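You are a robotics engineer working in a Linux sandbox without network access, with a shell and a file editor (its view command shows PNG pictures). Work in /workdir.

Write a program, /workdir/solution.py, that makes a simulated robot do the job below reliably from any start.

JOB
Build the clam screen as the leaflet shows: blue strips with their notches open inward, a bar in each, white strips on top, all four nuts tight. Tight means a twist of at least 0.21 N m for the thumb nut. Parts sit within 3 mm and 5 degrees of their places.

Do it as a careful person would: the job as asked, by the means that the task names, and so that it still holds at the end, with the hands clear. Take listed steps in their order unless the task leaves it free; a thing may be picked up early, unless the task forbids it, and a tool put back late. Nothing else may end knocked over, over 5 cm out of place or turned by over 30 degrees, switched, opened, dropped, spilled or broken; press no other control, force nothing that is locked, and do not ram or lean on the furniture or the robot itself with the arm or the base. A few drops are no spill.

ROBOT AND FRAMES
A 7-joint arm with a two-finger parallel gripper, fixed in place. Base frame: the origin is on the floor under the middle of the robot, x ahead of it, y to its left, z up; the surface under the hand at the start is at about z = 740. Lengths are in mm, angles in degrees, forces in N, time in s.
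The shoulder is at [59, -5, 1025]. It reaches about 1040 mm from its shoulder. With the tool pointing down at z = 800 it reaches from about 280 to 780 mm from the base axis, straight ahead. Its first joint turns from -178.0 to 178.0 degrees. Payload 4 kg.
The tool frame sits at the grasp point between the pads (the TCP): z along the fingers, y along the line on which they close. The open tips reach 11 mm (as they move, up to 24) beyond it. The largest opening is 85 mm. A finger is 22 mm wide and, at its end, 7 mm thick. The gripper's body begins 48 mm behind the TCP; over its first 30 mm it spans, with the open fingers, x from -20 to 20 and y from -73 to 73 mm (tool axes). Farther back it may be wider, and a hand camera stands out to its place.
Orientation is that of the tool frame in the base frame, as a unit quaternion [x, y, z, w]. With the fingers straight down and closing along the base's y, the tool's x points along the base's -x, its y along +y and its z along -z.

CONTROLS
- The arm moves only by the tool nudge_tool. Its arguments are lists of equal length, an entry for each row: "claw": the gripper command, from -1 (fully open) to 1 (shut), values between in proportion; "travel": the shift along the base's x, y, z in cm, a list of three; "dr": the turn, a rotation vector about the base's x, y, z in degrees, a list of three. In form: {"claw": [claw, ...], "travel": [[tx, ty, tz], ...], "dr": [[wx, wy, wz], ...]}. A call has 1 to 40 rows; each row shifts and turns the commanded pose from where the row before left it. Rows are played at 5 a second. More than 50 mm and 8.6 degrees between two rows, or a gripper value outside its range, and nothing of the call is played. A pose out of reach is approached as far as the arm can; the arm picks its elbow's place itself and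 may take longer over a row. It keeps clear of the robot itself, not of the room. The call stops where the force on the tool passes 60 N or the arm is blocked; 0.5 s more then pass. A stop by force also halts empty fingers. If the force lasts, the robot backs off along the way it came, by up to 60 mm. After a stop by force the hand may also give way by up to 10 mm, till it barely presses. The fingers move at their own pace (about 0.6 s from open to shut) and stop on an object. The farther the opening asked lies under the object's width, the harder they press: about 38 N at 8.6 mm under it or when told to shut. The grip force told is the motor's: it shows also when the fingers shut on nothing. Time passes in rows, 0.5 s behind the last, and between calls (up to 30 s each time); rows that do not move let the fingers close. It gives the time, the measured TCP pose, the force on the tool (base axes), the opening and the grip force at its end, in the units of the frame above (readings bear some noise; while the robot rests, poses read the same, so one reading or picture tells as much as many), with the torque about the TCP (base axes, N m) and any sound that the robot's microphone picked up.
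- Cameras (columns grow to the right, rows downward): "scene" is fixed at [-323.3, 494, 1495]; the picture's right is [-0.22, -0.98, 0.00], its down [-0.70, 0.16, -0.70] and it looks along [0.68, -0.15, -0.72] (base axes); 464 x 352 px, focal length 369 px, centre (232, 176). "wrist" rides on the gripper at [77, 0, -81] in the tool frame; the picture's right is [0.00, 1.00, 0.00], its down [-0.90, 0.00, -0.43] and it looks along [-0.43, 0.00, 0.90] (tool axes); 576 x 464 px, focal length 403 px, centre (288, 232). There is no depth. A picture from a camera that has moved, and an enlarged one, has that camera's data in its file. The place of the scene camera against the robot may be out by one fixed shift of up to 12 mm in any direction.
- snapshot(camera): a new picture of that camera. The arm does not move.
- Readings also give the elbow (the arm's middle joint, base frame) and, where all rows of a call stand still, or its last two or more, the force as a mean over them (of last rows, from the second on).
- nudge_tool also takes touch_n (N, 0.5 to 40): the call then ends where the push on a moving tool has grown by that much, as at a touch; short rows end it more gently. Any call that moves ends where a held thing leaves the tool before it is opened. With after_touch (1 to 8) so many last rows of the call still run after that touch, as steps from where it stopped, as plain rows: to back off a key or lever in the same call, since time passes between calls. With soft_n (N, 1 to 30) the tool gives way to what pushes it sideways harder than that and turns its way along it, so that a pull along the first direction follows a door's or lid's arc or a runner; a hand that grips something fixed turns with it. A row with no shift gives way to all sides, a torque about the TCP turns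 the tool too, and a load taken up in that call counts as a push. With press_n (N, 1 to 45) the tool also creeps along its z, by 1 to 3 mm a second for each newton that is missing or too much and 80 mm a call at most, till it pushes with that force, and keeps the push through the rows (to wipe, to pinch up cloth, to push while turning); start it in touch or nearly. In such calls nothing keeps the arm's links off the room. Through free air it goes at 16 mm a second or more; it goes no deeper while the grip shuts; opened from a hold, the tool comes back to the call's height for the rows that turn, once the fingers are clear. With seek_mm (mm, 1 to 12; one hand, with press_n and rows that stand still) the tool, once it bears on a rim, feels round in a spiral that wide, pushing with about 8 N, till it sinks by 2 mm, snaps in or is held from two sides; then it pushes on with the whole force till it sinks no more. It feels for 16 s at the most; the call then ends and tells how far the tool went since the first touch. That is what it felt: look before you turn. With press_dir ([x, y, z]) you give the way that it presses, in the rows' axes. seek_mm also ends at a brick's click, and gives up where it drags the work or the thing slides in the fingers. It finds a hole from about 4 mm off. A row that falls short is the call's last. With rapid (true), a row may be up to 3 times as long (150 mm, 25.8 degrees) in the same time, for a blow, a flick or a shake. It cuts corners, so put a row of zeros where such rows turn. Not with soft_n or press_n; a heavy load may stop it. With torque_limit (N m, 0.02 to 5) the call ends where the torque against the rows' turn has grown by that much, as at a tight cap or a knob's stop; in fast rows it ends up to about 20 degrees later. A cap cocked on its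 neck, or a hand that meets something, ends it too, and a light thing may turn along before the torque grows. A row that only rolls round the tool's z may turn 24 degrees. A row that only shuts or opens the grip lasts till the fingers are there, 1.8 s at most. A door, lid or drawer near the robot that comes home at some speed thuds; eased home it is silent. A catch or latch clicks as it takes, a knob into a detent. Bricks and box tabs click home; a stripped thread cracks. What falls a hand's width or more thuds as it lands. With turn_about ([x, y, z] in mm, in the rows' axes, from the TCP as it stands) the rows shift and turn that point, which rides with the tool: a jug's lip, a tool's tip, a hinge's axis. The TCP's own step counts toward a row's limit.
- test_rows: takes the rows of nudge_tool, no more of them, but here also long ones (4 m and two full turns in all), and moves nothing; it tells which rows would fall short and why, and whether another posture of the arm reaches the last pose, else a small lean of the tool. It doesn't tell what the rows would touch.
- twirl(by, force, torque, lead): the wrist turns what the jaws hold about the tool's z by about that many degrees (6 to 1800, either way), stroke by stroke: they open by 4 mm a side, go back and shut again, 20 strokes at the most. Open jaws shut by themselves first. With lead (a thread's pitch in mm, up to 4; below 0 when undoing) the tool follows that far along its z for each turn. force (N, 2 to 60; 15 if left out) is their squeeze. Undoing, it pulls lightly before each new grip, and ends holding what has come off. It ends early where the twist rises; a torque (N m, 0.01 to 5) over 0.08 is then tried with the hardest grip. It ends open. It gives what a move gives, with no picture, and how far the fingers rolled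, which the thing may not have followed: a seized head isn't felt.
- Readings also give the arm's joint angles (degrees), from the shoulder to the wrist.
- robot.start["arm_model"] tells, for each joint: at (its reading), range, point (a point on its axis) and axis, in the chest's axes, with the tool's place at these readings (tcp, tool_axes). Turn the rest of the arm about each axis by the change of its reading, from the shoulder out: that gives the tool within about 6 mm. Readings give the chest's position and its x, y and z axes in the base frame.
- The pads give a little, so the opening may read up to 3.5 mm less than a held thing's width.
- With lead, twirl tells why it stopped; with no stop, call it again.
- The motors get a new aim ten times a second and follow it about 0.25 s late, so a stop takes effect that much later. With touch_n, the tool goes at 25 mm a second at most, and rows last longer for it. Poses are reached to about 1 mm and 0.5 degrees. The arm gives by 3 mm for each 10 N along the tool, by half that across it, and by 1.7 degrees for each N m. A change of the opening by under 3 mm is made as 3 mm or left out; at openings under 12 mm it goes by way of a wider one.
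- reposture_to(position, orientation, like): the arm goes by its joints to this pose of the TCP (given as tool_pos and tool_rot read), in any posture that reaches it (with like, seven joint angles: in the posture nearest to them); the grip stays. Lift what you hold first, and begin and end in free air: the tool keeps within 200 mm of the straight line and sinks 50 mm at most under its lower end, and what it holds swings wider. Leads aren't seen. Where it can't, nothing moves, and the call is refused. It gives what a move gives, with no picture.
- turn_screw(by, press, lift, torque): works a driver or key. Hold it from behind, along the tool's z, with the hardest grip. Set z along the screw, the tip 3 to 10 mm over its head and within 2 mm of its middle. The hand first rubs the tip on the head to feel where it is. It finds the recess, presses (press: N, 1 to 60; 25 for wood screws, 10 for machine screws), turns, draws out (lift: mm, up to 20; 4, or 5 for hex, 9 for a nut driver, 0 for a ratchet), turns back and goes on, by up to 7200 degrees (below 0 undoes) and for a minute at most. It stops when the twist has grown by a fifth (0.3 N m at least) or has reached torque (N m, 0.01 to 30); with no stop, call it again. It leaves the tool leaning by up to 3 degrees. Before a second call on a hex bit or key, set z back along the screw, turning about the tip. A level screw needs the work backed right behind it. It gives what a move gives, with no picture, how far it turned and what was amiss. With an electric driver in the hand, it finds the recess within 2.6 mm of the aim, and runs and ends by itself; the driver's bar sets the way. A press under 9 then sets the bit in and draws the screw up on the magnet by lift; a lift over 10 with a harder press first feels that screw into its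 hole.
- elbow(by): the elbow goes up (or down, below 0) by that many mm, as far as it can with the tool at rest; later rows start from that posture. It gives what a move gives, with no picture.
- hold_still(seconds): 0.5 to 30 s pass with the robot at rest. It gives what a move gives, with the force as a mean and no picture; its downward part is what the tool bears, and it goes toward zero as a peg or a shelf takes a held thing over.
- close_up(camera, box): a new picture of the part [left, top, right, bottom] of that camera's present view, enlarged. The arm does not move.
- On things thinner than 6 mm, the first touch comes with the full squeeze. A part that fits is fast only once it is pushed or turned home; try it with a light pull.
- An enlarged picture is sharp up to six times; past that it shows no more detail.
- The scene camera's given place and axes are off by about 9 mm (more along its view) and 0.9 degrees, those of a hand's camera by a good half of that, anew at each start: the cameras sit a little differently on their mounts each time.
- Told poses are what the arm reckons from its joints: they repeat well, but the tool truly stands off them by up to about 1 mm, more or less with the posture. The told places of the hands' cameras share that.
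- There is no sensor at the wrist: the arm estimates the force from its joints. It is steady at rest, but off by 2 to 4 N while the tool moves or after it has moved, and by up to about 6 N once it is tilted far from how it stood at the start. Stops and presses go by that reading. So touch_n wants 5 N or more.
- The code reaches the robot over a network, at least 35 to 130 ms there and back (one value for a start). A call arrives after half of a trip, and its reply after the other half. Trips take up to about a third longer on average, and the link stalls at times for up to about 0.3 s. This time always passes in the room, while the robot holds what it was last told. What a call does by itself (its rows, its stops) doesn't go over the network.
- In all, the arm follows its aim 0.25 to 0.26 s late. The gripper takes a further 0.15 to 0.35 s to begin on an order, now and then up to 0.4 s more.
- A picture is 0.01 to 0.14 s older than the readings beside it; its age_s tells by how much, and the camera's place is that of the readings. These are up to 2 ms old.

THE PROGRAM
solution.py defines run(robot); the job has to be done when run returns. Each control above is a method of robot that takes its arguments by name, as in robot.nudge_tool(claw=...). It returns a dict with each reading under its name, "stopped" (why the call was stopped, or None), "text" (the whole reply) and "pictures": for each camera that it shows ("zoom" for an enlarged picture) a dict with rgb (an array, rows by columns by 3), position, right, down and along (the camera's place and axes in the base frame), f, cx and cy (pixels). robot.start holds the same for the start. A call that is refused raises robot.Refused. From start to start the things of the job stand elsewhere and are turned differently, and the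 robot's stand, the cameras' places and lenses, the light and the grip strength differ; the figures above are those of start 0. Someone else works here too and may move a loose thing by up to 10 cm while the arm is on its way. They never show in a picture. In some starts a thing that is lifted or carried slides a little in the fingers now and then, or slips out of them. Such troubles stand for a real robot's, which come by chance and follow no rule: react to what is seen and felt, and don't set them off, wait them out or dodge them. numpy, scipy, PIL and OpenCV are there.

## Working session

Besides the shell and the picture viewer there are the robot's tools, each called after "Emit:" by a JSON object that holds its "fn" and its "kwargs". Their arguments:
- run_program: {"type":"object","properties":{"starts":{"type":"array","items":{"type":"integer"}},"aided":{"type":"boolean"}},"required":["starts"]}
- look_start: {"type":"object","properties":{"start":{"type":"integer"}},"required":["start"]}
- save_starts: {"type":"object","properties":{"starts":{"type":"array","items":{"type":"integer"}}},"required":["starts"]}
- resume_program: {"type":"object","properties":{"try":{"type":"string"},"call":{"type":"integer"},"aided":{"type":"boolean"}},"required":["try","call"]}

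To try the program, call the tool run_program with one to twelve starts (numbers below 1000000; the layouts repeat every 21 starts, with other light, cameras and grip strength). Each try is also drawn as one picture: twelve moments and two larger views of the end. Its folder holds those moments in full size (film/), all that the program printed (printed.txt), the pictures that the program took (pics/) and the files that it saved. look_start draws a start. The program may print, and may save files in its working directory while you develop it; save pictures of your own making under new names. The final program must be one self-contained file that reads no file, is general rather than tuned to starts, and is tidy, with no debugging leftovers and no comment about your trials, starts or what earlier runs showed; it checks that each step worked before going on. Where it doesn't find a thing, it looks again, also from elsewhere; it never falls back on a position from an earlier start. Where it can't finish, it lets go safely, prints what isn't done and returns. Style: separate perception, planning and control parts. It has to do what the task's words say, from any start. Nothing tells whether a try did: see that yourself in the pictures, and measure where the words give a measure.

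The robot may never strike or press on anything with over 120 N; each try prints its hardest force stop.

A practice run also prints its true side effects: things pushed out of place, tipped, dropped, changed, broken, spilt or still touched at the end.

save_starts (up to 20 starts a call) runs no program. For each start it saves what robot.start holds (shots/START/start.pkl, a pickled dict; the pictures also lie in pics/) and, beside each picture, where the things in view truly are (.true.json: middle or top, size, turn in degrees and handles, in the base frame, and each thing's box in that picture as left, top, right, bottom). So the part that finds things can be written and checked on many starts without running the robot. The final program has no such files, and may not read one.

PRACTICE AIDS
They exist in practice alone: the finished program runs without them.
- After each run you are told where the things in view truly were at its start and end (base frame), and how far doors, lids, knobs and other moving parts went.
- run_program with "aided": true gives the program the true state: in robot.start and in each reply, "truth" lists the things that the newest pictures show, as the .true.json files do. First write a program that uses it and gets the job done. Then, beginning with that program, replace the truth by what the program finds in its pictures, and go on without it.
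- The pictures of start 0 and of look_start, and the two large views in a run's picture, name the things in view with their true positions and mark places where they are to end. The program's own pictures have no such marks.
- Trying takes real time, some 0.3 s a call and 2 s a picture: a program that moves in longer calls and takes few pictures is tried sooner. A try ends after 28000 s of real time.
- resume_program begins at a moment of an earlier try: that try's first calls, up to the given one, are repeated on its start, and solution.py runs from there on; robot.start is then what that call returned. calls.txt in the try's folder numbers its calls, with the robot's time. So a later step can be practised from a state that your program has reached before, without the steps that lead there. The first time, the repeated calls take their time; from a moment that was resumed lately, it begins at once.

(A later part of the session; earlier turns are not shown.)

```bash
cd /workdir && cat mk.sh && wc -l src/*.py && cat src/00_head.py src/10_view.py
```

```text
#!/bin/bash
# mk.sh [final | extra files...]
cd /workdir
if [ "$1" = final ]; then cat src/*.py > solution.py; else cat src/*.py dev/tail.py "$@" > solution.py; fi
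python3 -m py_compile solution.py && wc -l solution.py
  219 src/00_head.py
  291 src/10_view.py
  424 src/20_gauge.py
  451 src/30_plan.py
  111 src/40_arm.py
  495 src/50_build.py
 1991 total
"""Builds the clam screen: blue strips, eight bars, white strips, four thumb nuts.

The parts are dimensions, geometry, perception (Chart, Gauge, Eye), planning
(Planner), control (Arm) and the job itself (Builder). Lengths are in mm and
angles in degrees. A part's own x runs along it, its z points up, and its
origin is the middle of its underside.
"""
import contextlib
import copy
import itertools
from dataclasses import dataclass
from functools import cached_property

import cv2
import numpy as np
from scipy.optimize import minimize
from scipy.spatial import ConvexHull, KDTree
from scipy.spatial.transform import Rotation

# ---------------------------------------------------------------- dimensions

TABLE = 740.0

FRAME_HALF = (166.0, 100.0)
RAIL_INNER, RAIL_TOP = 70.0, 20.0
PLATE_INNER, PLATE_TOP = 162.0, 34.0
STUD_X, STUD_Y = 143.0, 85.0
STUD_SHOULDER, STUD_TOP = 41.0, 57.5

SIZE = {
    "blue": (316.0, 22.0, 15.2),
    "white": (316.0, 22.0, 10.0),
    "bar": (183.0, 10.0, 10.0),
    "nut": (28.0, 28.0, 17.0),
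}
COUNT = {"blue": 2, "bar": 8, "white": 2, "nut": 4}
SEAT = {"blue": 20.0, "bar": 25.0, "white": 35.2, "nut": 45.2}
STRIP_HOLE, NUT_HOLE = 3.65, 3.2
TOOTH_TOP, TEETH_END = 13.0, 122.0
NOTCHES = (np.arange(8) - 3.5) * 31.0
RACK_LIFT, RACK_RAIL = 5.0, 56.0
NUT_ENTRY, THREAD = 6.0, 1.0
HUB, WHEEL = (8.3, 0.0, 5.0), (12.8, 5.0, 16.5)  # the nut's two discs: radius, underside, top
LEAFLET_HALF, LEAFLET_DEPTH, LEAFLET_TOP = 215.0, 157.0, 267.0

FULL_OPENING = 85.0
UP = np.array([0.0, 0.0, 1.0])


class Trouble(Exception):
    """A step did not work out; looking again and retrying may mend it."""


class Slip(Trouble):
    """The held part has left the fingers."""


class Shortfall(Trouble):
    """The arm didn't get to the pose that it was sent to."""


class DeadEnd(Exception):
    """There is no point in trying again."""


# ------------------------------------------------------------------ geometry

def wrap(angle, period=360.0):
    return (angle + period / 2) % period - period / 2


def unit(heading):
    a = np.radians(heading)
    return np.stack([np.cos(a), np.sin(a), np.zeros_like(a)], -1)


def bearing(vector):
    return float(np.degrees(np.arctan2(vector[1], vector[0])))


def span(a, b):
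    """Level distance between two points."""
    return float(np.hypot(a[0] - b[0], a[1] - b[1]))


def euler(axes, *angles):
    return Rotation.from_euler(axes, angles if len(angles) > 1 else angles[0],
                               degrees=True).as_matrix()


def lattice(xs, ys, zs):
    """All points with these coordinates, as rows."""
    axes = np.meshgrid(xs, ys, zs, indexing="ij")
    return np.stack(axes, -1).reshape(-1, 3).astype(float)


def nut_outline():
    """Points on the edges of the nut's hub and wheel."""
    spokes = unit(np.arange(0.0, 360.0, 15.0))
    return np.vstack([radius * spokes + z * UP for radius, *heights in (HUB, WHEEL) for z in heights])


class Pose:
    """A rigid placement; calling it maps its own points to the outer frame."""

    def __init__(self, p=(0, 0, 0), R=np.eye(3)):
        self.p = np.array(p, float)
        self.R = np.array(R, float)

    @staticmethod
    def level(x=0.0, y=0.0, z=0.0, heading=0.0):
        return Pose((x, y, z), euler("z", heading))

    @staticmethod
    def step(six):
        """From a shift and a rotation vector."""
        return Pose(six[:3], Rotation.from_rotvec(six[3:], degrees=True).as_matrix())

    def __call__(self, points):
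        return np.asarray(points, float) @ self.R.T + self.p

    def __matmul__(self, other):
        return Pose(self(other.p), self.R @ other.R)

    @property
    def inverse(self):
        return Pose(-self.p @ self.R, self.R.T)

    @property
    def heading(self):
        return bearing(self.R[:, 0])

    @property
    def tilt(self):
        return float(np.degrees(np.arccos(np.clip(self.R[2, 2], -1, 1))))

    def moved(self, shift):
        return Pose(self.p + shift, self.R)

    def at_height(self, z):
        return Pose((self.p[0], self.p[1], z), self.R)

    def turn_to(self, other):
        return Rotation.from_matrix(other.R @ self.R.T).as_rotvec(degrees=True)

    def toward(self, other, share):
        turn = Rotation.from_rotvec(share * self.turn_to(other), degrees=True)
        return Pose(self.p + share * (other.p - self.p), turn.as_matrix() @ self.R)


@dataclass
class Box:
    pose: Pose
    low: tuple
    high: tuple

    def distance(self, points):
        local = self.pose.inverse(points)
        gap = np.maximum(self.low - local, local - self.high)
        return float((np.linalg.norm(np.maximum(gap, 0), axis=-1) + np.minimum(gap.max(-1), 0)).min())

    def outline(self, margin=0.0, count=9):
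        """Points along its four edges in x, with a margin on all sides but the lower."""
        (x0, y0, z0), (x1, y1, z1) = np.subtract(self.low, (margin, margin, 0)), np.add(self.high, margin)
        return self.pose(lattice(np.linspace(x0, x1, count), (y0, y1), (z0, z1)))


def end_plates(frame):
    return [Box(frame @ Pose.level(heading=heading), (PLATE_INNER, -FRAME_HALF[1], 0), (*FRAME_HALF, PLATE_TOP))
            for heading in (0, 180)]


@dataclass(eq=False)
class Part:
    """A loose, held or fitted part; wall is the closed side of a blue strip in its own y."""
    kind: str
    pose: Pose
    wall: int = 0
    score: float = 1.0

    def at(self, pose):
        return Part(self.kind, pose, self.wall, self.score)

    def within(self, outer):
        return self.at(outer @ self.pose)

    def turned(self, angle):
        """The same part, described with its x pointing another way."""
        wall = self.wall if angle == 0 else -self.wall
        return Part(self.kind, self.pose @ Pose.level(heading=angle), wall, self.score)

    @property
    def box(self):
        length, width, height = SIZE[self.kind]
        return Box(self.pose, (-length / 2, -width / 2, 0), (length / 2, width / 2, height))

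    @property
    def axis(self):
        """The two ends of the line through its middle."""
        length, _, height = SIZE[self.kind]
        return self.pose(lattice((-length / 2, length / 2), 0, height / 2))

    def outline(self, margin=0.0, count=9):
        return self.box.outline(margin, count)


FINGERS_DOWN = np.diag([1.0, -1.0, -1.0])


def hand_pose(p, heading, pitch=0.0, roll=0.0):
    """The tool pointing down, camera toward heading; pitch swings the fingers that way."""
    return Pose(p, euler("ZXY", heading, roll, -pitch) @ FINGERS_DOWN)


def hand_angles(pose):
    heading, roll, pitch = Rotation.from_matrix(pose.R @ FINGERS_DOWN).as_euler("ZXY", degrees=True)
    return heading, -pitch, roll


# ---------------------------------------------------------------- perception

def fingertip(opening):
    """How far the fingers reach beyond the TCP."""
    return float(np.interp(opening, (0, 30, 55, FULL_OPENING), (23, 22, 18, 10)))


def ramp(value, low, high):
    return np.clip((value - low) / (high - low), 0, 1)


def told_pose(picture):
    axes = np.c_[picture["right"], picture["down"], picture["along"]]
    return Pose(picture["position"], Rotation.from_matrix(axes).as_matrix())


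class View:
    """A wrist picture, the hand's pose when it was taken, and what hides the table in it."""

    def __init__(self, picture, eye, reading, opening):
        self.rgb = picture["rgb"].astype(np.float32)
        self.focal = picture["f"]
        self.middle = np.array([picture["cx"], picture["cy"]]) - 0.5
        self.eye, self.told, self.reading = eye, told_pose(picture), reading
        self.clear = np.zeros(self.rgb.shape[:2], np.uint8)
        self.clear[3:-3, 3:-3] = 1
        self._hide_fingers(opening)

    @property
    def tool(self):
        return self.told.moved(-self.eye.offset) @ self.eye.nominal.inverse

    @property
    def camera(self):
        return self.tool @ self.eye.mount

    def project(self, points, camera=None):
        local = (camera or self.camera).inverse(points)
        return self.middle + self.focal * local[..., :2] / np.maximum(local[..., 2:], 5.0)

    def cast(self, pixels, z):
        """Where the rays of these pixels meet the level z, at most 1.2 m from the camera."""
        flat = (np.asarray(pixels, float) - self.middle) / self.focal
        camera = self.camera
        rays = np.concatenate([flat, np.ones_like(flat[..., :1])], -1) @ camera.R.T
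        return camera.p + rays * np.minimum((camera.p[2] - z) / np.maximum(-rays[..., 2:], 1e-3), 1200)

    def without(self, things):
        """The same view with these parts or boxes blanked out."""
        view = copy.copy(self)
        view.clear = self.clear.copy()
        for thing in things:
            outline = thing.outline(1.0)
            for k in range(0, len(outline) - 4, 4):
                view._hide(outline[k:k + 8])
        return view

    def shows(self, points):
        return bool(self.read(self.clear, self.project(points))[1].all())

    def _hide(self, points):
        if self.camera.inverse(points)[:, 2].min() > 10:
            hull = cv2.convexHull(self.project(points).round().astype(np.int32))
            cv2.fillConvexPoly(self.clear, hull, 0)

    def _hide_fingers(self, opening):
        slack, tip, inner = 2.0, fingertip(opening), opening / 2
        for side in (-1, 1):
            joints = ((11, inner + 8, tip), (11, inner + 22, tip - 22), (20, inner + 45, tip - 62))
            self._hide(self.tool(np.vstack([
                lattice((-x - slack, x + slack), (side * (inner - slack), side * (y + slack)), z + slack)
                for x, y, z in joints])))

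    def read(self, image, pixels):
        """Values of an image at pixels, and whether these show the scene."""
        pixels = np.asarray(pixels, np.float32)
        grid = pixels if pixels.ndim == 3 else pixels.reshape(1, -1, 2)
        values = cv2.remap(image, grid, None, cv2.INTER_LINEAR, borderMode=cv2.BORDER_REPLICATE)
        seen = cv2.remap(self.clear, grid, None, cv2.INTER_NEAREST) > 0
        shape = pixels.shape[:-1]
        return values.reshape(shape + image.shape[2:]), seen.reshape(shape)

    @cached_property
    def table_colour(self):
        pixels = self.rgb[::4, ::4].reshape(-1, 3)
        green = pixels[:, 1] > 1.15 * np.maximum(pixels[:, 0], pixels[:, 2]) + 4
        if green.mean() > 0.03:
            self.eye.table_colour = np.percentile(pixels[green], 60, axis=0)
        return self.eye.table_colour

    @cached_property
    def tones(self):
        """Contrast images, about 1 on the named colour and 0 on its usual background."""
        red, green, blue = cv2.split(cv2.GaussianBlur(self.rgb, (0, 0), 0.7))
        table = self.table_colour
        greenness = (green - (red + blue) / 2) / (table[1] - (table[0] + table[2]) / 2)
        light = (red + green + blue + 30) / (table.sum() + 30)
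        blueness = (blue - (red + green) / 2) / (0.8 * table[1])
        return {
            "steel": -greenness,
            "blue": blueness,
            "white": (red - table[0]) / (0.8 * table[1]),
            "grey": ramp(greenness / light, 0.8, 0.15) * ramp(blueness / light, 0.65, 0.3),
            "brass": ramp((red - blue) / (red + green + blue + 30), 0.13, 0.24) * (red > green),
            "light": light,
        }

    @cached_property
    def classes(self):
        """How far each pixel belongs to each of CLASSES."""
        tones = self.tones
        light, grey = tones["light"], tones["grey"] * (1 - tones["brass"])
        return cv2.merge([ramp(-tones["steel"] / light, 0.15, 0.8), ramp(tones["blue"] / light, 0.3, 0.65),
                          grey, grey * ramp(light, 1.05, 1.35), grey * ramp(light, 0.95, 0.7), tones["brass"]])


CLASSES = ("green", "blue", "grey", "white", "dark", "brass")
LAYERS = CLASSES + ("off table",)


@dataclass
class Template:
    """How a thing looks from above: patches (colour mix, x0, x1, y0, y1) on a level."""
    level: float
    period: float
    cell: float
    patches: list
    enough: float = 0.7


def mirrored(mix, *boxes):
    """Patches and their mirror images in both axes."""
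    images = {(*sorted((sx * x0, sx * x1)), *sorted((sy * y0, sy * y1)))
              for x0, x1, y0, y1 in boxes for sx in (-1, 1) for sy in (-1, 1)}
    return [(mix, *box) for box in sorted(images)]


def ground(*others):
    """The table, what lies beyond its edge, or less surely these other colours."""
    return {"green": 1.0, "off table": 0.85, **dict.fromkeys(others, 0.6)}


def strip_template(kind, level, *others):
    return Template(level, 180, 3, mirrored({kind: 1.0}, (0, 135, -9, 9), (135, 156, -9, 9))
                    + mirrored(ground(*others), (0, 150, 14, 21), (161, 171, -9, 9)))


GREY, SOLID, DARK = {"grey": 1.0}, {"grey": 1.0, "blue": 1.0}, {"dark": 1.0}
TEMPLATES = {
    "blue": strip_template("blue", 10, "grey"),
    "white": strip_template("white", 8, "blue", "dark"),
    "bar": Template(12, 180, 2, mirrored(GREY, (0, 45, -3, 3), (72, 90, -3, 3))
                    + mirrored(ground("blue"), (70, 92, 5, 13), (93, 103, -4, 4))),
    "nut": Template(12, 0, 2, mirrored(DARK, (0, 10, 0, 10))
                    + mirrored(ground("blue", "white"), (16, 23, -6, 6), (-6, 6, 16, 23), (11, 18, 11, 18))),
    "frame": Template(20, 180, 4, mirrored(SOLID, (0, 120, 73, 97), (120, 140, 73, 97), (140, 160, 73, 97))
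                      + mirrored(ground(), (0, 144, 48, 64), (120, 144, -48, 48))
                      + mirrored(ground("white"), (0, 150, 104, 116))
                      + mirrored(ground("white", "blue"), (172, 184, -96, 96))),
    "leaflet": Template(0, 360, 6, [({"white": 1.0}, 2, 14, y, y + 105) for y in range(-210, 210, 105)]
                        + [(GREY, 14, 80, -200, 200), (ground("dark"), -12, -2, -200, 200),
                           (ground(), -6, 8, 220, 240), (ground(), -6, 8, -240, -220)]),
}


def fallen_template(kind, mix, others, half_width, slack):
    """A part that may lie on anything, and at any height: its colour, with others all round."""
    length, _, height = SIZE[kind]
    end = length / 2
    return Template(height / 2, 180, 2, mirrored(mix, (0, end / 2, -half_width, half_width),
                                                 (end / 2, end - slack, -half_width, half_width))
                    + mirrored(others, (0, end - slack, half_width, half_width + 6),
                               (end + slack, end + slack + 10, -half_width, half_width)), 0.56)


ANYTHING = dict.fromkeys(("green", "blue", "grey", "off table"), 1.0)
FALLEN = {
    "blue": fallen_template("blue", {"blue": 1.0}, {**ANYTHING, "blue": 0.0}, 12, 7),
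    "white": fallen_template("white", {"white": 1.0}, {**ANYTHING, "white": -1.0}, 11.5, 7),
    "bar": fallen_template("bar", GREY, {**ANYTHING, "grey": 0.0}, 4.2, 4),
    "nut": Template(8.5, 0, 2, mirrored({**DARK, "brass": 1.0}, (0, 10, 0, 10))
                    + mirrored({**ANYTHING, "dark": -1.0}, (15, 21, -6, 6), (-6, 6, 15, 21), (11, 17, 11, 17)), 0.6),
}


def likeness(fits):
    """One score from the fits of all patches; the worst of them counts extra."""
    return 0.6 * np.mean(fits, 0) + 0.4 * np.min(fits, 0)


def same_place(kind, a, b):
    x, y, _ = np.abs(b.inverse(a.p))
    return (x < SIZE[kind][0] / 2 + 8 and y < SIZE[kind][1] / 2 + 10) if kind in SIZE else x + y < 200


class Chart:
    """Finds things in a view by laying templates over it, seen from above.

    Given inset (how far inside the table's edge places lie), it looks for things on the table only, and
    what lies beyond the edge counts as background whatever its colour.
    """

    UNSEEN = 0.45

    def __init__(self, view, inset=None, templates=TEMPLATES):
        self.view, self.inset, self.templates = view, inset, templates

    def colours(self, points):
        """The colour classes at these places, and whether they are in sight."""
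        return self.view.read(self.view.classes, self.view.project(points))

    def _fits(self, points, mixes):
        classes, seen = self.colours(points)
        weights = np.array([[mix.get(name, 0.0) for name in LAYERS] for mix in mixes], np.float32)
        fits = classes @ weights[:, :-1].T
        if self.inset and weights[:, -1].any():
            fits = np.maximum(fits, (self.inset(points) < 0)[..., None] * weights[:, -1])
        return np.where(seen[..., None], np.clip(fits, 0, 1), np.float32(self.UNSEEN))

    def find(self, kind, near=None, within=150.0, lift=0.0):
        """(score, pose) of each thing of this kind, best first; lift is its height off the table."""
        template = self.templates[kind]
        z = TABLE + template.level + lift
        if near is None:
            rows, columns = self.view.clear.shape
            outline = self.view.cast(lattice((0, columns), (0, rows), 0)[:, :2], z)
            near = outline.mean(0)
            within = min(600.0, max(span(corner, near) for corner in outline) * 0.8)
        found = []
        for pose in self._peaks(template, near, within, z):
            if all(not same_place(kind, pose, other) for _, other in found):
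                score, pose = self.polish(kind, pose.at_height(TABLE + lift))
                if score > template.enough and all(not same_place(kind, pose, other) for _, other in found):
                    found.append((score, pose))
        return sorted(found, key=lambda item: -item[0])

    def share(self, name, points):
        """How much of these places has the named colour."""
        classes, seen = self.colours(points)
        return float(classes[seen, CLASSES.index(name)].mean()) if seen.any() else 0.0

    def _peaks(self, template, middle, within, z):
        mixes = [patch[0] for patch in template.patches]
        distinct = [mix for k, mix in enumerate(mixes) if mix not in mixes[:k]]
        boxes = np.rint(np.array([patch[1:] for patch in template.patches]) / template.cell).astype(int)
        rim, half = np.abs(boxes).max() + 1, int(within / template.cell)
        steps = np.arange(-half - rim, half + rim + 1) * template.cell
        size, count = len(steps), 2 * half + 1
        chart = self._fits(lattice(middle[0] + steps, middle[1] + steps, z).reshape(size, size, 3), distinct)
        layers = [np.ascontiguousarray(chart[..., k]) for k in range(len(distinct))]
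        peaks = []
        for heading in np.arange(0, max(template.period, 1), 3.0):
            turn = cv2.getRotationMatrix2D(((size - 1) / 2,) * 2, -heading, 1.0)
            sums = [cv2.integral(cv2.warpAffine(layer, turn, (size, size)), sdepth=cv2.CV_32F) for layer in layers]
            fits = []
            for mix, (x0, x1, y0, y1) in zip(mixes, boxes + rim):
                s = sums[distinct.index(mix)]
                strips = s[x1:x1 + count] - s[x0:x0 + count]
                fits.append((strips[:, y1:y1 + count] - strips[:, y0:y0 + count]) / np.float32((x1 - x0) * (y1 - y0)))
            score = likeness(fits)
            best = (score > template.enough - 0.08) & (score >= cv2.dilate(score, np.ones((9, 9), np.uint8)))
            axes = Pose.level(middle[0], middle[1], z, heading)
            places = axes((np.argwhere(best) - half - 0.5) * template.cell @ np.eye(2, 3))
            keep = self.inset(places) > 0 if self.inset else slice(None)
            peaks += [(value, Pose(place, axes.R)) for value, place in zip(score[best][keep], places[keep])]
        return [pose for _, pose in sorted(peaks, key=lambda peak: -peak[0])[:80]]

    def polish(self, kind, pose):
        """The best fit of the template close to this pose, and its score."""
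        template = self.templates[kind]
        samples = [lattice(np.linspace(x0, x1, int(min((x1 - x0) / 1.5, 16)) + 2),
                           np.linspace(y0, y1, int(min((y1 - y0) / 1.5, 16)) + 2), template.level)
                   for _, x0, x1, y0, y1 in template.patches]
        owner = np.repeat(np.arange(len(samples)), [len(s) for s in samples])
        points, mixes = np.vstack(samples), [patch[0] for patch in template.patches]

        def fits(at):
            values = self._fits(at(points), mixes)[np.arange(len(owner)), owner]
            return np.bincount(owner, values) / np.bincount(owner)

        moves = [(1, 0, 0), (0, 1, 0), (0, 0, 0.5)][:3 if template.period else 2]
        best = fits(pose).mean()
        for scale in (2.0, 2.0, 1.0, 1.0, 0.5, 0.25):
            for (x, y, turn), way in itertools.product(moves, (scale, -scale)):
                trial = pose @ Pose.level(x * way, y * way, 0, turn * way)
                value = fits(trial).mean()
                if value > best:
                    best, pose = value, trial
        return float(likeness(fits(pose))), pose
```

```bash
cd /workdir && cat src/20_gauge.py
```

```text
def straight_edge(start, end, outward, count):
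    """Model points of an edge, as rows of (place, outward normal, direction)."""
    along = np.subtract(end, start) / np.linalg.norm(np.subtract(end, start))
    return np.array([(point, outward, along) for point in np.linspace(start, end, count)], float)


def hole_edge(middle, radius):
    spokes = unit(np.arange(0.0, 360.0, 15.0))
    return np.stack([middle + radius * spokes, -spokes, np.cross(UP, spokes)], 1)


FRAME_EDGES = np.concatenate(
    [straight_edge((-156, side * y, RAIL_TOP - 0.7), (156, side * y, RAIL_TOP - 0.7), (0, side * out, 0), 79)
     for side in (-1, 1) for y, out in ((RAIL_INNER, -1), (FRAME_HALF[1], 1))]
    + [straight_edge((side * x, -reach, PLATE_TOP - 0.5), (side * x, reach, PLATE_TOP - 0.5), (side * out, 0, 0), 40)
       for side in (-1, 1) for x, out, reach in ((PLATE_INNER, -1, 60), (FRAME_HALF[0], 1, 96))])


class Trace:
    """Where model edges really lie in a view: the steepest drop of a tone outward of each point."""

    def __init__(self, view, tone, pose, edges, reach, least=0.1):
        spots = view.project(pose(edges[:, 0]))
        along = view.project(pose(edges[:, 0] + edges[:, 2])) - spots
        across = np.c_[-along[:, 1], along[:, 0]] / (np.linalg.norm(along, axis=1)[:, None] + 1e-9)
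        outward = view.project(pose(edges[:, 0] + edges[:, 1])) - spots
        across *= np.sign((outward * across).sum(1))[:, None]
        steps = np.arange(-reach - 1.25, reach + 1.3, 0.25)
        profile, seen = view.read(tone, spots[:, None] + across[:, None] * steps[:, None])
        drop = (profile[:, :-8] - profile[:, 8:]) * (seen[:, :-8] & seen[:, 8:])
        rows, peak = np.arange(len(edges)), drop[:, 1:-1].argmax(1) + 1
        before, at, after = (drop[rows, peak + k] for k in (-1, 0, 1))
        offset = steps[4:-4][peak] + 0.125 * (before - after) / np.minimum(before - 2 * at + after, -1e-6)
        self.in_sight = seen[:, np.abs(steps) <= 2].all(1)
        self.found = self.in_sight & (at > least) & (at >= before) & (at >= after)
        self.view, self.points, self.across = view, edges[self.found, 0], across[self.found]
        self.pixels = (spots + across * offset[:, None])[self.found]

    def misses(self, pose, camera=None):
        return ((self.view.project(pose(self.points), camera) - self.pixels) * self.across).sum(1)

    def agreeing(self, pose, tolerance=1.2):
        """For each model point, whether an edge was found where this pose has it."""
        agree = self.found.copy()
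        agree[self.found] = np.abs(self.misses(pose)) < tolerance
        return agree


def robust_fit(misses, spread, start, scale):
    """The parameters that best explain pixel misses; spread is how far each is expected to stray."""
    spread, x = np.array(spread, float), np.array(start, float)
    for _ in range(3):
        miss = misses(x)
        slopes = np.array([(misses(x + step) - miss) / 1e-3 for step in np.diag(spread * 1e-3)]).T
        change = np.zeros(len(x))
        for _ in range(4):
            weighted = slopes.T / (scale ** 2 + (miss + slopes @ change) ** 2)
            change = -np.linalg.solve(weighted @ slopes + np.eye(len(x)), weighted @ miss + x / spread)
        x += change * spread
    return x


def fit_edges(view, tone, guess, edges, spread, reaches, least=0.1):
    """The pose near guess at which the edges fit the view, and the last trace."""
    x = np.zeros(6)
    for reach in reaches:
        trace = Trace(view, tone, guess @ Pose.step(x), edges, reach, least)
        x = robust_fit(lambda six: trace.misses(guess @ Pose.step(six)), spread, x, max(0.5, reach / 4))
    return guess @ Pose.step(x), trace


class Gauge:
    """Measures things whose place is roughly known, to a fraction of a millimetre."""

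    FIXED = 1e-3

    def __init__(self, view):
        self.view = view

    def frame(self, guess, covers, doubt=1.5):
        """The frame's pose from the edges that the covering parts leave in sight."""
        view = self.view.without(covers)
        reach = doubt * 3 * view.focal / (view.camera.p[2] - TABLE - RAIL_TOP)
        spread = (doubt, doubt, self.FIXED, self.FIXED, self.FIXED, doubt / 5)
        pose, trace = fit_edges(view, view.tones["steel"], guess, FRAME_EDGES, spread, (reach + 2, reach / 2 + 2, 2))
        agreeing = trace.agreeing(pose).sum()
        if agreeing < max(10, 0.45 * trace.in_sight.sum()):
            raise Trouble("the frame is not where it was")
        return Pose.level(*pose.p[:2], TABLE, pose.heading)

    def part(self, part, held):
        """The pose of a part that lies level, or that is held and may have slid or tipped."""
        measure = {"blue": self._strip, "white": self._strip, "bar": self._bar, "nut": self._nut}[part.kind]
        return measure(part, held)

    def _plan_view(self, image, pose, xs, ys, z):
        points = pose(lattice(xs, ys, z)).reshape(len(xs), len(ys), 3)
        return self.view.read(image, self.view.project(points))

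    def _hole(self, tone, pose, middle, radius, reach):
        """The pose shifted so that middle lies on the darkest round hole nearby, and its contrast."""
        cell, rim = 0.25, radius + 2.5
        xs, ys = (np.arange(-r - rim, r + rim + 0.01, cell) for r in reach)
        values, seen = self._plan_view(tone, pose, middle[0] + xs, middle[1] + ys, middle[2])
        if not seen.any():
            return pose, 0.0
        around = np.arange(-rim, rim + 0.01, cell)
        distance = np.hypot(around[:, None], around) - radius
        inside, outside = (distance > -1.6) & (distance < 0), (distance > 0) & (distance < 1.6)
        kernel = (outside / outside.sum() - inside / inside.sum()).astype(np.float32)
        whole = cv2.filter2D(seen.astype(np.float32), -1, np.abs(kernel) / 2, borderType=cv2.BORDER_CONSTANT)
        contrast = cv2.filter2D(values, -1, kernel) * (whole > 0.97)
        i, j = np.unravel_index(contrast.argmax(), contrast.shape)
        return pose @ Pose((xs[i], ys[j], 0)), float(contrast[i, j])

    def _strip(self, part, held):
        length, width, height = SIZE[part.kind]
        tone, hole = self.view.tones[part.kind], np.array([STUD_X, 0, height])
        face, seen = self._plan_view(tone, part.pose, np.arange(100.0, 156), np.arange(-8.0, 9), height)
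        top = np.percentile(face[seen], 75) if seen.any() else 0
        if top < 0.3:
            raise Trouble(f"no {part.kind} strip where it should be")
        pose, contrast = self._hole(ramp(tone / top, 0.55, 0.95).astype(np.float32), part.pose, hole, STRIP_HOLE, (25, 6))
        if contrast < 0.3:
            raise Trouble(f"the {part.kind} strip's hole is not in sight")
        edges = np.concatenate([hole_edge(hole, STRIP_HOLE), self._strip_side(part, -1), self._strip_side(part, 1)])
        spread = (3, 3, 6, 0.3, 4, 2) if held else (3, 3, 0.5, self.FIXED, self.FIXED, 3)
        pose, trace = fit_edges(self.view, tone / top, pose, edges[edges[:, 0, 0] > 0], spread, (10, 5, 2, 2))
        if trace.agreeing(pose).sum() < max(30, 0.45 * trace.in_sight.sum()):
            raise Trouble(f"the {part.kind} strip's edges don't fit")
        return pose

    @staticmethod
    def _strip_side(part, side):
        """The level stretches of a strip's upper edge on one side."""
        length, width, height = SIZE[part.kind]
        end, y = length / 2 - 2, side * width / 2
        runs = [(-end, end, height)]
        if part.kind == "blue":
            runs = [(-end, -TEETH_END - 3, height), (TEETH_END + 3, end, height)]
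            runs += ([(4 - TEETH_END, TEETH_END - 4, TOOTH_TOP)] if side == part.wall
                     else [(x + 9, x + 22, TOOTH_TOP) for x in NOTCHES[:-1]])
        return np.concatenate([straight_edge((x0, y, z), (x1, y, z), (0, side, 0), int((x1 - x0) / 2)) for x0, x1, z in runs])

    def _bar_sides(self, pose, start):
        """The outline of a bar's bright middle as the camera sees it."""
        length, _, height = SIZE["bar"]
        _, y, z = pose.inverse(self.view.camera.p) - height / 2 * UP
        return np.concatenate([
            straight_edge((start, *(4.2 * out + (0, height / 2))), (length / 2 - 4, *(4.2 * out + (0, height / 2))), (0, *out), 40)
            for out in np.array([(z, -y), (-z, y)]) / np.hypot(y, z)])

    def strip_lift(self, part):
        """How far the higher end of a strip stands off this pose, in a slanted view; None if it isn't there."""
        far_side = -np.sign(part.pose.inverse(self.view.camera.p)[1])
        spread = (self.FIXED, 0.4, 8, self.FIXED, 4, 0.1)
        pose, trace = fit_edges(self.view, self.view.tones[part.kind], part.pose, self._strip_side(part, far_side),
                                spread, (16, 7, 4, 2))
        if trace.agreeing(pose, 1.5).sum() < max(20, 0.5 * trace.in_sight.sum()):
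            return None
        ends = lattice((-STUD_X, STUD_X), 0, 0)
        return float(np.abs(pose(ends) - part.pose(ends))[:, 2].max())

    def wall_beyond(self, bar):
        """How much blue wall shows beyond the worse end of a bar, from above; None if the bar isn't there.

        A bar that rests on a wall instead of in the notch hides it.
        """
        half, cell, tones = SIZE["bar"][0] / 2, 0.25, self.view.tones
        body, _ = self._plan_view(tones["grey"], bar.pose, np.arange(6 - half, half - 6), np.arange(-3, 3.1, 0.5), 5.0)
        if body.mean() < 0.5:
            return None
        widths, top = [], TOOTH_TOP + SEAT["blue"] - SEAT["bar"]
        for end in (-1, 1):
            blue, _ = self._plan_view(tones["blue"] / tones["light"], bar.pose, end * (half + np.arange(-5, 9, cell)),
                                      np.arange(-10, 10.1, 0.5), top)
            teeth = np.median(blue[:20, [0, 1, -2, -1]])
            widths.append((blue[:, 8:-8] > 0.5 * max(teeth, 0.3)).sum(0).min() * cell)
        return float(min(widths))

    def _bar(self, part, held):
        grey, (length, _, height) = self.view.tones["grey"], SIZE["bar"]
        shoulder, cell = length / 2 - 1, 0.5
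        xs, ys = np.arange(shoulder - 50, shoulder + 30, cell), np.arange(-15, 15.1, cell)
        values, seen = self._plan_view(grey, part.pose, xs, ys, height - 2)
        across = np.convolve(values[:60].mean(0), np.r_[-np.ones(8), np.ones(17), -np.ones(8)], "valid")
        middle = across.argmax() + 16
        beyond = np.convolve((values[:, middle - 4:middle + 5].mean(1) < 0.5) & seen[:, middle], np.ones(4), "valid") == 4
        if not beyond.any() or beyond.argmax() < 30:
            raise Trouble("no bar end where it should be")
        pose = part.pose @ Pose((xs[beyond.argmax()] - length / 2, ys[middle], 0))
        sides = [self._bar_sides(pose, -30)]
        ends = [straight_edge((shoulder, side * 2.8, 8.8), (shoulder, side * 3.4, 8.8), (1, 0, 0), 4) for side in (-1, 1)]
        spread = (3, 3, self.FIXED, self.FIXED, self.FIXED, 1 if held else 3)
        pose, trace = fit_edges(self.view, grey, pose, np.concatenate(ends + sides), spread, (7, 4, 3))
        agree = trace.agreeing(pose, 2.5)
        if agree[:8].sum() < 3 or agree.sum() < 0.4 * trace.in_sight.sum():
            raise Trouble("the bar's edges don't fit")
        return pose

    def _nut(self, part, held):
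        light, hole = np.minimum(self.view.tones["light"], 0.8), np.array([0, 0, SIZE["nut"][2]])
        face, seen = self._plan_view(light, part.pose, np.arange(-9.0, 10), np.arange(-9.0, 10), hole[2])
        tone = np.minimum(light / np.median(face), 1.15).astype(np.float32)
        pose, contrast = self._hole(tone, part.pose, hole, NUT_HOLE, (8, 3 if held else 8))
        if contrast < 0.12:
            raise Trouble("no nut where it should be")
        spread = (2, 2) + (self.FIXED,) * 4
        return fit_edges(self.view, tone, pose, hole_edge(hole, NUT_HOLE), spread, (3, 2), 0.05)[0]

    def wall_side(self, pose):
        """The side of a blue strip, +1 or -1 in its own y, on which the notches are closed."""
        xs = np.arange(-TEETH_END + 4, TEETH_END - 4, 1.0)
        roughness = []
        for side in (-1, 1):
            light, seen = self._plan_view(self.view.tones["light"], pose, xs, side * np.array([8.0, 8.5, 9.0]), TOOTH_TOP)
            waves = [np.exp(2j * np.pi * k * xs / (NOTCHES[1] - NOTCHES[0])) for k in (1, 2, 3)]
            weight = seen.all(1)
            if weight.sum() < 90:
                raise Trouble("too little of the blue strip is in sight")
            swing = (light.mean(1) - light[weight].mean()) * weight
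            roughness.append(np.linalg.norm([swing @ wave for wave in waves]) / weight.sum())
        if max(roughness) < 1.5 * min(roughness):
            raise Trouble("can't tell which way the notches open")
        return 1 if roughness[1] < roughness[0] else -1


def triangulate(sightings):
    """A part's place in space from (view, level part) pairs, the first from above and the others from its sides."""
    view, first = sightings[0]
    local, length = first.pose.inverse, SIZE[first.kind][0]
    eyes = local([view.camera.p for view, _ in sightings])
    normals = np.array([np.cross(*(local(part.axis) - eye)) for eye, (_, part) in zip(eyes, sightings)])
    normals /= np.linalg.norm(normals, axis=1)[:, None]
    near, far = (np.r_[x, np.linalg.lstsq(normals[:, 1:], (normals * (eyes - (x, 0, 0))).sum(1), rcond=None)[0]]
                 for x in (-length / 2, length / 2))
    half, middle, along = SIZE[first.kind][2] / 2, (near + far) / 2, (far - near) / np.linalg.norm(far - near)
    rises = np.array([near[2], far[2]]) - half
    middle[0] = ((eyes[0, 0] - (near[0], far[0])) * rises).mean() / (eyes[0, 2] - half)
    turn = euler("ZY", bearing(along), -np.degrees(np.arcsin(along[2])))
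    return first.at(first.pose @ Pose(middle, turn) @ Pose(-half * UP))


def disc_cover(eye, points, radius, low, high):
    """How far an upright disc hides each of these points from the eye, or lies behind it."""
    rays = points - eye
    enter, leave = (eye[:2] + rays[:, :2] * (z - eye[2]) / rays[:, 2:] for z in (low, high))
    way = leave - enter
    share = np.clip(-(enter * way).sum(1) / (way * way).sum(1), 0, 1)
    return ramp(np.linalg.norm(enter + share[:, None] * way, axis=1), radius + 0.6, radius - 0.6)


def nut_lie(views, nut):
    """A nut's true pose: of the ways it can rest, the one whose dark wheel and brass hub fit the views best."""
    half = SIZE["nut"][2] / 2
    steps = np.arange(-24.0, 24.1, 1.2)
    points = nut.pose(lattice(steps, steps, half))
    samples = []
    for view in views:
        colours, seen = Chart(view).colours(points)
        light = view.read(view.tones["light"], view.project(points[seen]))[0]
        dark, brass = (colours[seen, CLASSES.index(name)] for name in ("dark", "brass"))
        dark = np.maximum(ramp(dark, 0.5, 0.95), ramp(light, 0.42, 0.32) * (1 - brass))
        samples.append((view.camera.p, points[seen], dark, brass))

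    def misfit(middle, turn):
        local, total = (Pose(middle, turn) @ Pose(-half * UP)).inverse, 0.0
        for camera, places, dark, brass in samples:
            eye = local(camera)
            hub, wheel = (disc_cover(eye, local(places), *disc) for disc in (HUB, WHEEL))
            hub, wheel = (hub * (1 - wheel), wheel) if eye[2] > HUB[2] else (hub, wheel * (1 - hub))
            total += ((wheel - dark) ** 2 + 6 * (hub - brass) ** 2).sum()
        return total

    tipped = np.degrees(np.arctan2(HUB[2], WHEEL[0] - HUB[0]))
    turns = [np.eye(3), euler("y", 180)] + [euler("ZY", heading, tilt)
                                            for heading in range(0, 360, 15) for tilt in (tipped, 90)]
    start = nut.pose(half * UP)
    search = {"method": "Nelder-Mead", "bounds": start[:, None] + [(-12, 12), (-12, 12), (-15, 15)],
              "options": {"initial_simplex": start + 3 * np.eye(4, 3), "xatol": 0.3, "fatol": 2.0}}
    fit, turn = min(((minimize(misfit, start, (turn,), **search), turn) for turn in turns),
                    key=lambda item: item[0].fun)
    return nut.at(Pose(fit.x, turn) @ Pose(-half * UP))


class Eye:
    """The wrist camera; learns how it really sits on the hand."""

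    def __init__(self, robot, arm):
        self.robot, self.arm = robot, arm
        self.offset = np.zeros(3)
        self.table_colour = np.array([115, 175, 125], np.float32)
        self.nominal = self.mount = arm.pose.inverse @ told_pose(robot.start["pictures"]["wrist"])

    def look(self):
        picture = self.robot.snapshot(camera="wrist")["pictures"]["wrist"]
        return View(picture, self, self.arm.pose, self.arm.width)

    def tie_to_arm(self, views):
        """Splits the gap between told camera places and arm readings into mount and fixed offset."""
        rows = np.vstack([np.c_[v.reading.R, np.eye(3)] for v in views] + [np.eye(6)[3:] * [[0.1], [0.1], [1.0]]])
        gaps = np.concatenate([v.told.p - v.reading.p for v in views] + [np.zeros(3)])
        place, self.offset = np.linalg.lstsq(rows, gaps, rcond=None)[0].reshape(2, 3)
        turn = Rotation.from_matrix([v.reading.R.T @ v.told.R for v in views]).mean().as_matrix()
        self.nominal, self.mount = Pose(place, turn), Pose(place, turn) @ self.nominal.inverse @ self.mount

    def calibrate(self, views, frame, reaches):
        """Fits the camera's mount and the bare frame's pose to these views; returns the latter."""
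        x = np.r_[(self.nominal.inverse @ self.mount).p,
                  Rotation.from_matrix(self.nominal.R.T @ self.mount.R).as_rotvec(degrees=True), 0, 0, 0]

        def unpack(values):
            return self.nominal @ Pose.step(values[:6]), frame @ Pose.level(*values[6:8], 0, values[8])

        def misses(values):
            mount, pose = unpack(values)
            return np.concatenate([trace.misses(pose, tool @ mount) for trace, tool in zip(traces, tools)])

        tools, pose = [view.tool for view in views], frame
        for reach in reaches:
            pixels = [max(2.0, reach * view.focal / (view.camera.p[2] - TABLE)) for view in views]
            traces = [Trace(view, view.tones["steel"], pose, FRAME_EDGES[::2], r) for view, r in zip(views, pixels)]
            x = robust_fit(misses, (8, 8, 8, 0.5, 0.5, 0.5, 20, 20, 5), x, max(0.5, max(pixels) / 4))
            self.mount, pose = unpack(x)
        if any(trace.agreeing(pose).sum() < 0.5 * trace.in_sight.sum() for trace in traces):
            raise Trouble("the frame looks different from view to view")
        return pose


class Scene:
    """What is known of the things on the table; fitted parts are kept in the frame's axes."""

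    def __init__(self):
        self.frame = self.leaflet = self.table = self.bare = None
        self.loose, self.fitted = [], []

    @property
    def covers(self):
        return [part.within(self.frame) for part in self.fitted]

    def of_kind(self, kind):
        return [part for part in self.loose if part.kind == kind]

    def forget(self, part):
        self.loose = [other for other in self.loose if other is not part]

    def inset(self, points):
        """How far inside the table's edge these points lie."""
        return -(np.asarray(points)[..., :2] @ self.table[:, :2].T + self.table[:, 2]).max(-1)

    def note_fixtures(self, views):
        """Finds the frame, the leaflet and the table's edge; returns whether all were seen."""
        found = [[item for view in views for item in Chart(view).find(kind)] for kind in ("frame", "leaflet")]
        if all(found):
            self.frame, self.leaflet = (max(items, key=lambda item: item[0])[1] for items in found)
            self._note_table(views)
        return all(found)

    def _note_table(self, views):
        grid = lattice(np.arange(-500, 1400, 10), np.arange(-1000, 1400, 10), TABLE)
        green = np.zeros(len(grid), bool)
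        for view in views:
            classes, seen = Chart(view).colours(grid.reshape(190, -1, 3))
            solid = cv2.erode((seen & (classes[..., 0] > 0.9)).astype(np.uint8), np.ones((2, 2), np.uint8))
            green |= solid.ravel() > 0
        _, labels = cv2.connectedComponents(green.reshape(190, -1).astype(np.uint8))
        largest = np.bincount(labels.ravel())[1:].argmax() + 1
        bare = grid[labels.ravel() == largest, :2]
        self.table, self.bare = ConvexHull(bare).equations, KDTree(bare)

    def is_bare(self, points):
        """Whether the table was seen to be bare at these places."""
        return bool(self.bare.query(points[:, :2])[0].max() < 8)

    def parts_in(self, view, kind):
        """The parts of this kind that are seen to lie flat on the table or in the rack."""
        chart = Chart(view.without(self.covers), self.inset)
        parts = [Part(kind, pose, 0, score) for score, pose in chart.find(kind)]
        for part in parts:
            if kind == "bar" and chart.share("grey", part.pose(lattice((-RACK_RAIL, RACK_RAIL), (-11, 11), 10))) > 0.6:
                part.pose = part.pose.moved(RACK_LIFT * UP)
        return [part for part in parts if self._plausible(part)]

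    def note_parts(self, view):
        """Renews the loose parts from a view; returns those that it shows whole."""
        view, whole = view.without(self.covers), []
        self.loose = [part for part in self.loose if not view.shows(part.outline(4))]
        for part in (part for kind in SIZE for part in self.parts_in(view, kind)):
            twins = [other for other in self.of_kind(part.kind) if same_place(part.kind, other.pose, part.pose)]
            shown = view.shows(part.outline(4))
            if shown or all(part.score > twin.score for twin in twins):
                self.loose = [other for other in self.loose if other not in twins] + [part]
                whole += [part] * shown
        return whole

    def stranger_in(self, view, lost, within):
        """The part near lost that is none of the known ones, as it would lie if level; None if there is none."""
        known = [part for part in self.loose + self.covers if part.kind == lost.kind]
        chart = Chart(view.without(known + end_plates(self.frame) * (lost.kind == "bar")), self.inset, FALLEN)
        parts = [Part(lost.kind, pose, 0, score)
                 for lift in (0, 18, 36) for score, pose in chart.find(lost.kind, lost.pose.p, within, lift)]
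        parts = [part for part in parts if self._plausible(part) and not self._is_rack(part)]
        return max(parts, key=lambda part: part.score, default=None)

    def lying_flat(self, view, part):
        """The loose part that this one is, if it is seen to lie flat and the right way up; otherwise None."""
        for other in self.parts_in(view, part.kind):
            high = np.abs(other.axis - part.axis)[:, 2].max() > (7 if part.kind == "nut" else 5)
            if span(other.pose.p, part.pose.p) < 12 and part.pose.tilt < 3 and not high:
                return other
        return None

    def _is_rack(self, part):
        """Whether a find is one of the rails that the loose bars lie on."""
        ends = [bar.pose.inverse(part.axis)[:, 0] for bar in self.of_kind("bar") if bar.pose.p[2] > TABLE + 1]
        return part.kind == "bar" and any(np.abs(xs - side * RACK_RAIL).max() < 20 for xs in ends for side in (-1, 1))

    def _plausible(self, part):
        """Whether a find lies on the table and not behind the leaflet; at the very edge it has to be a clear one."""
        x, y, _ = self.leaflet.inverse(part.pose.p)
        on_table = self.inset(part.pose.p) > (0 if part.score > 0.86 else 15)
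        return on_table and (x < 0 or abs(y) > LEAFLET_HALF + 0.2 * x)
```

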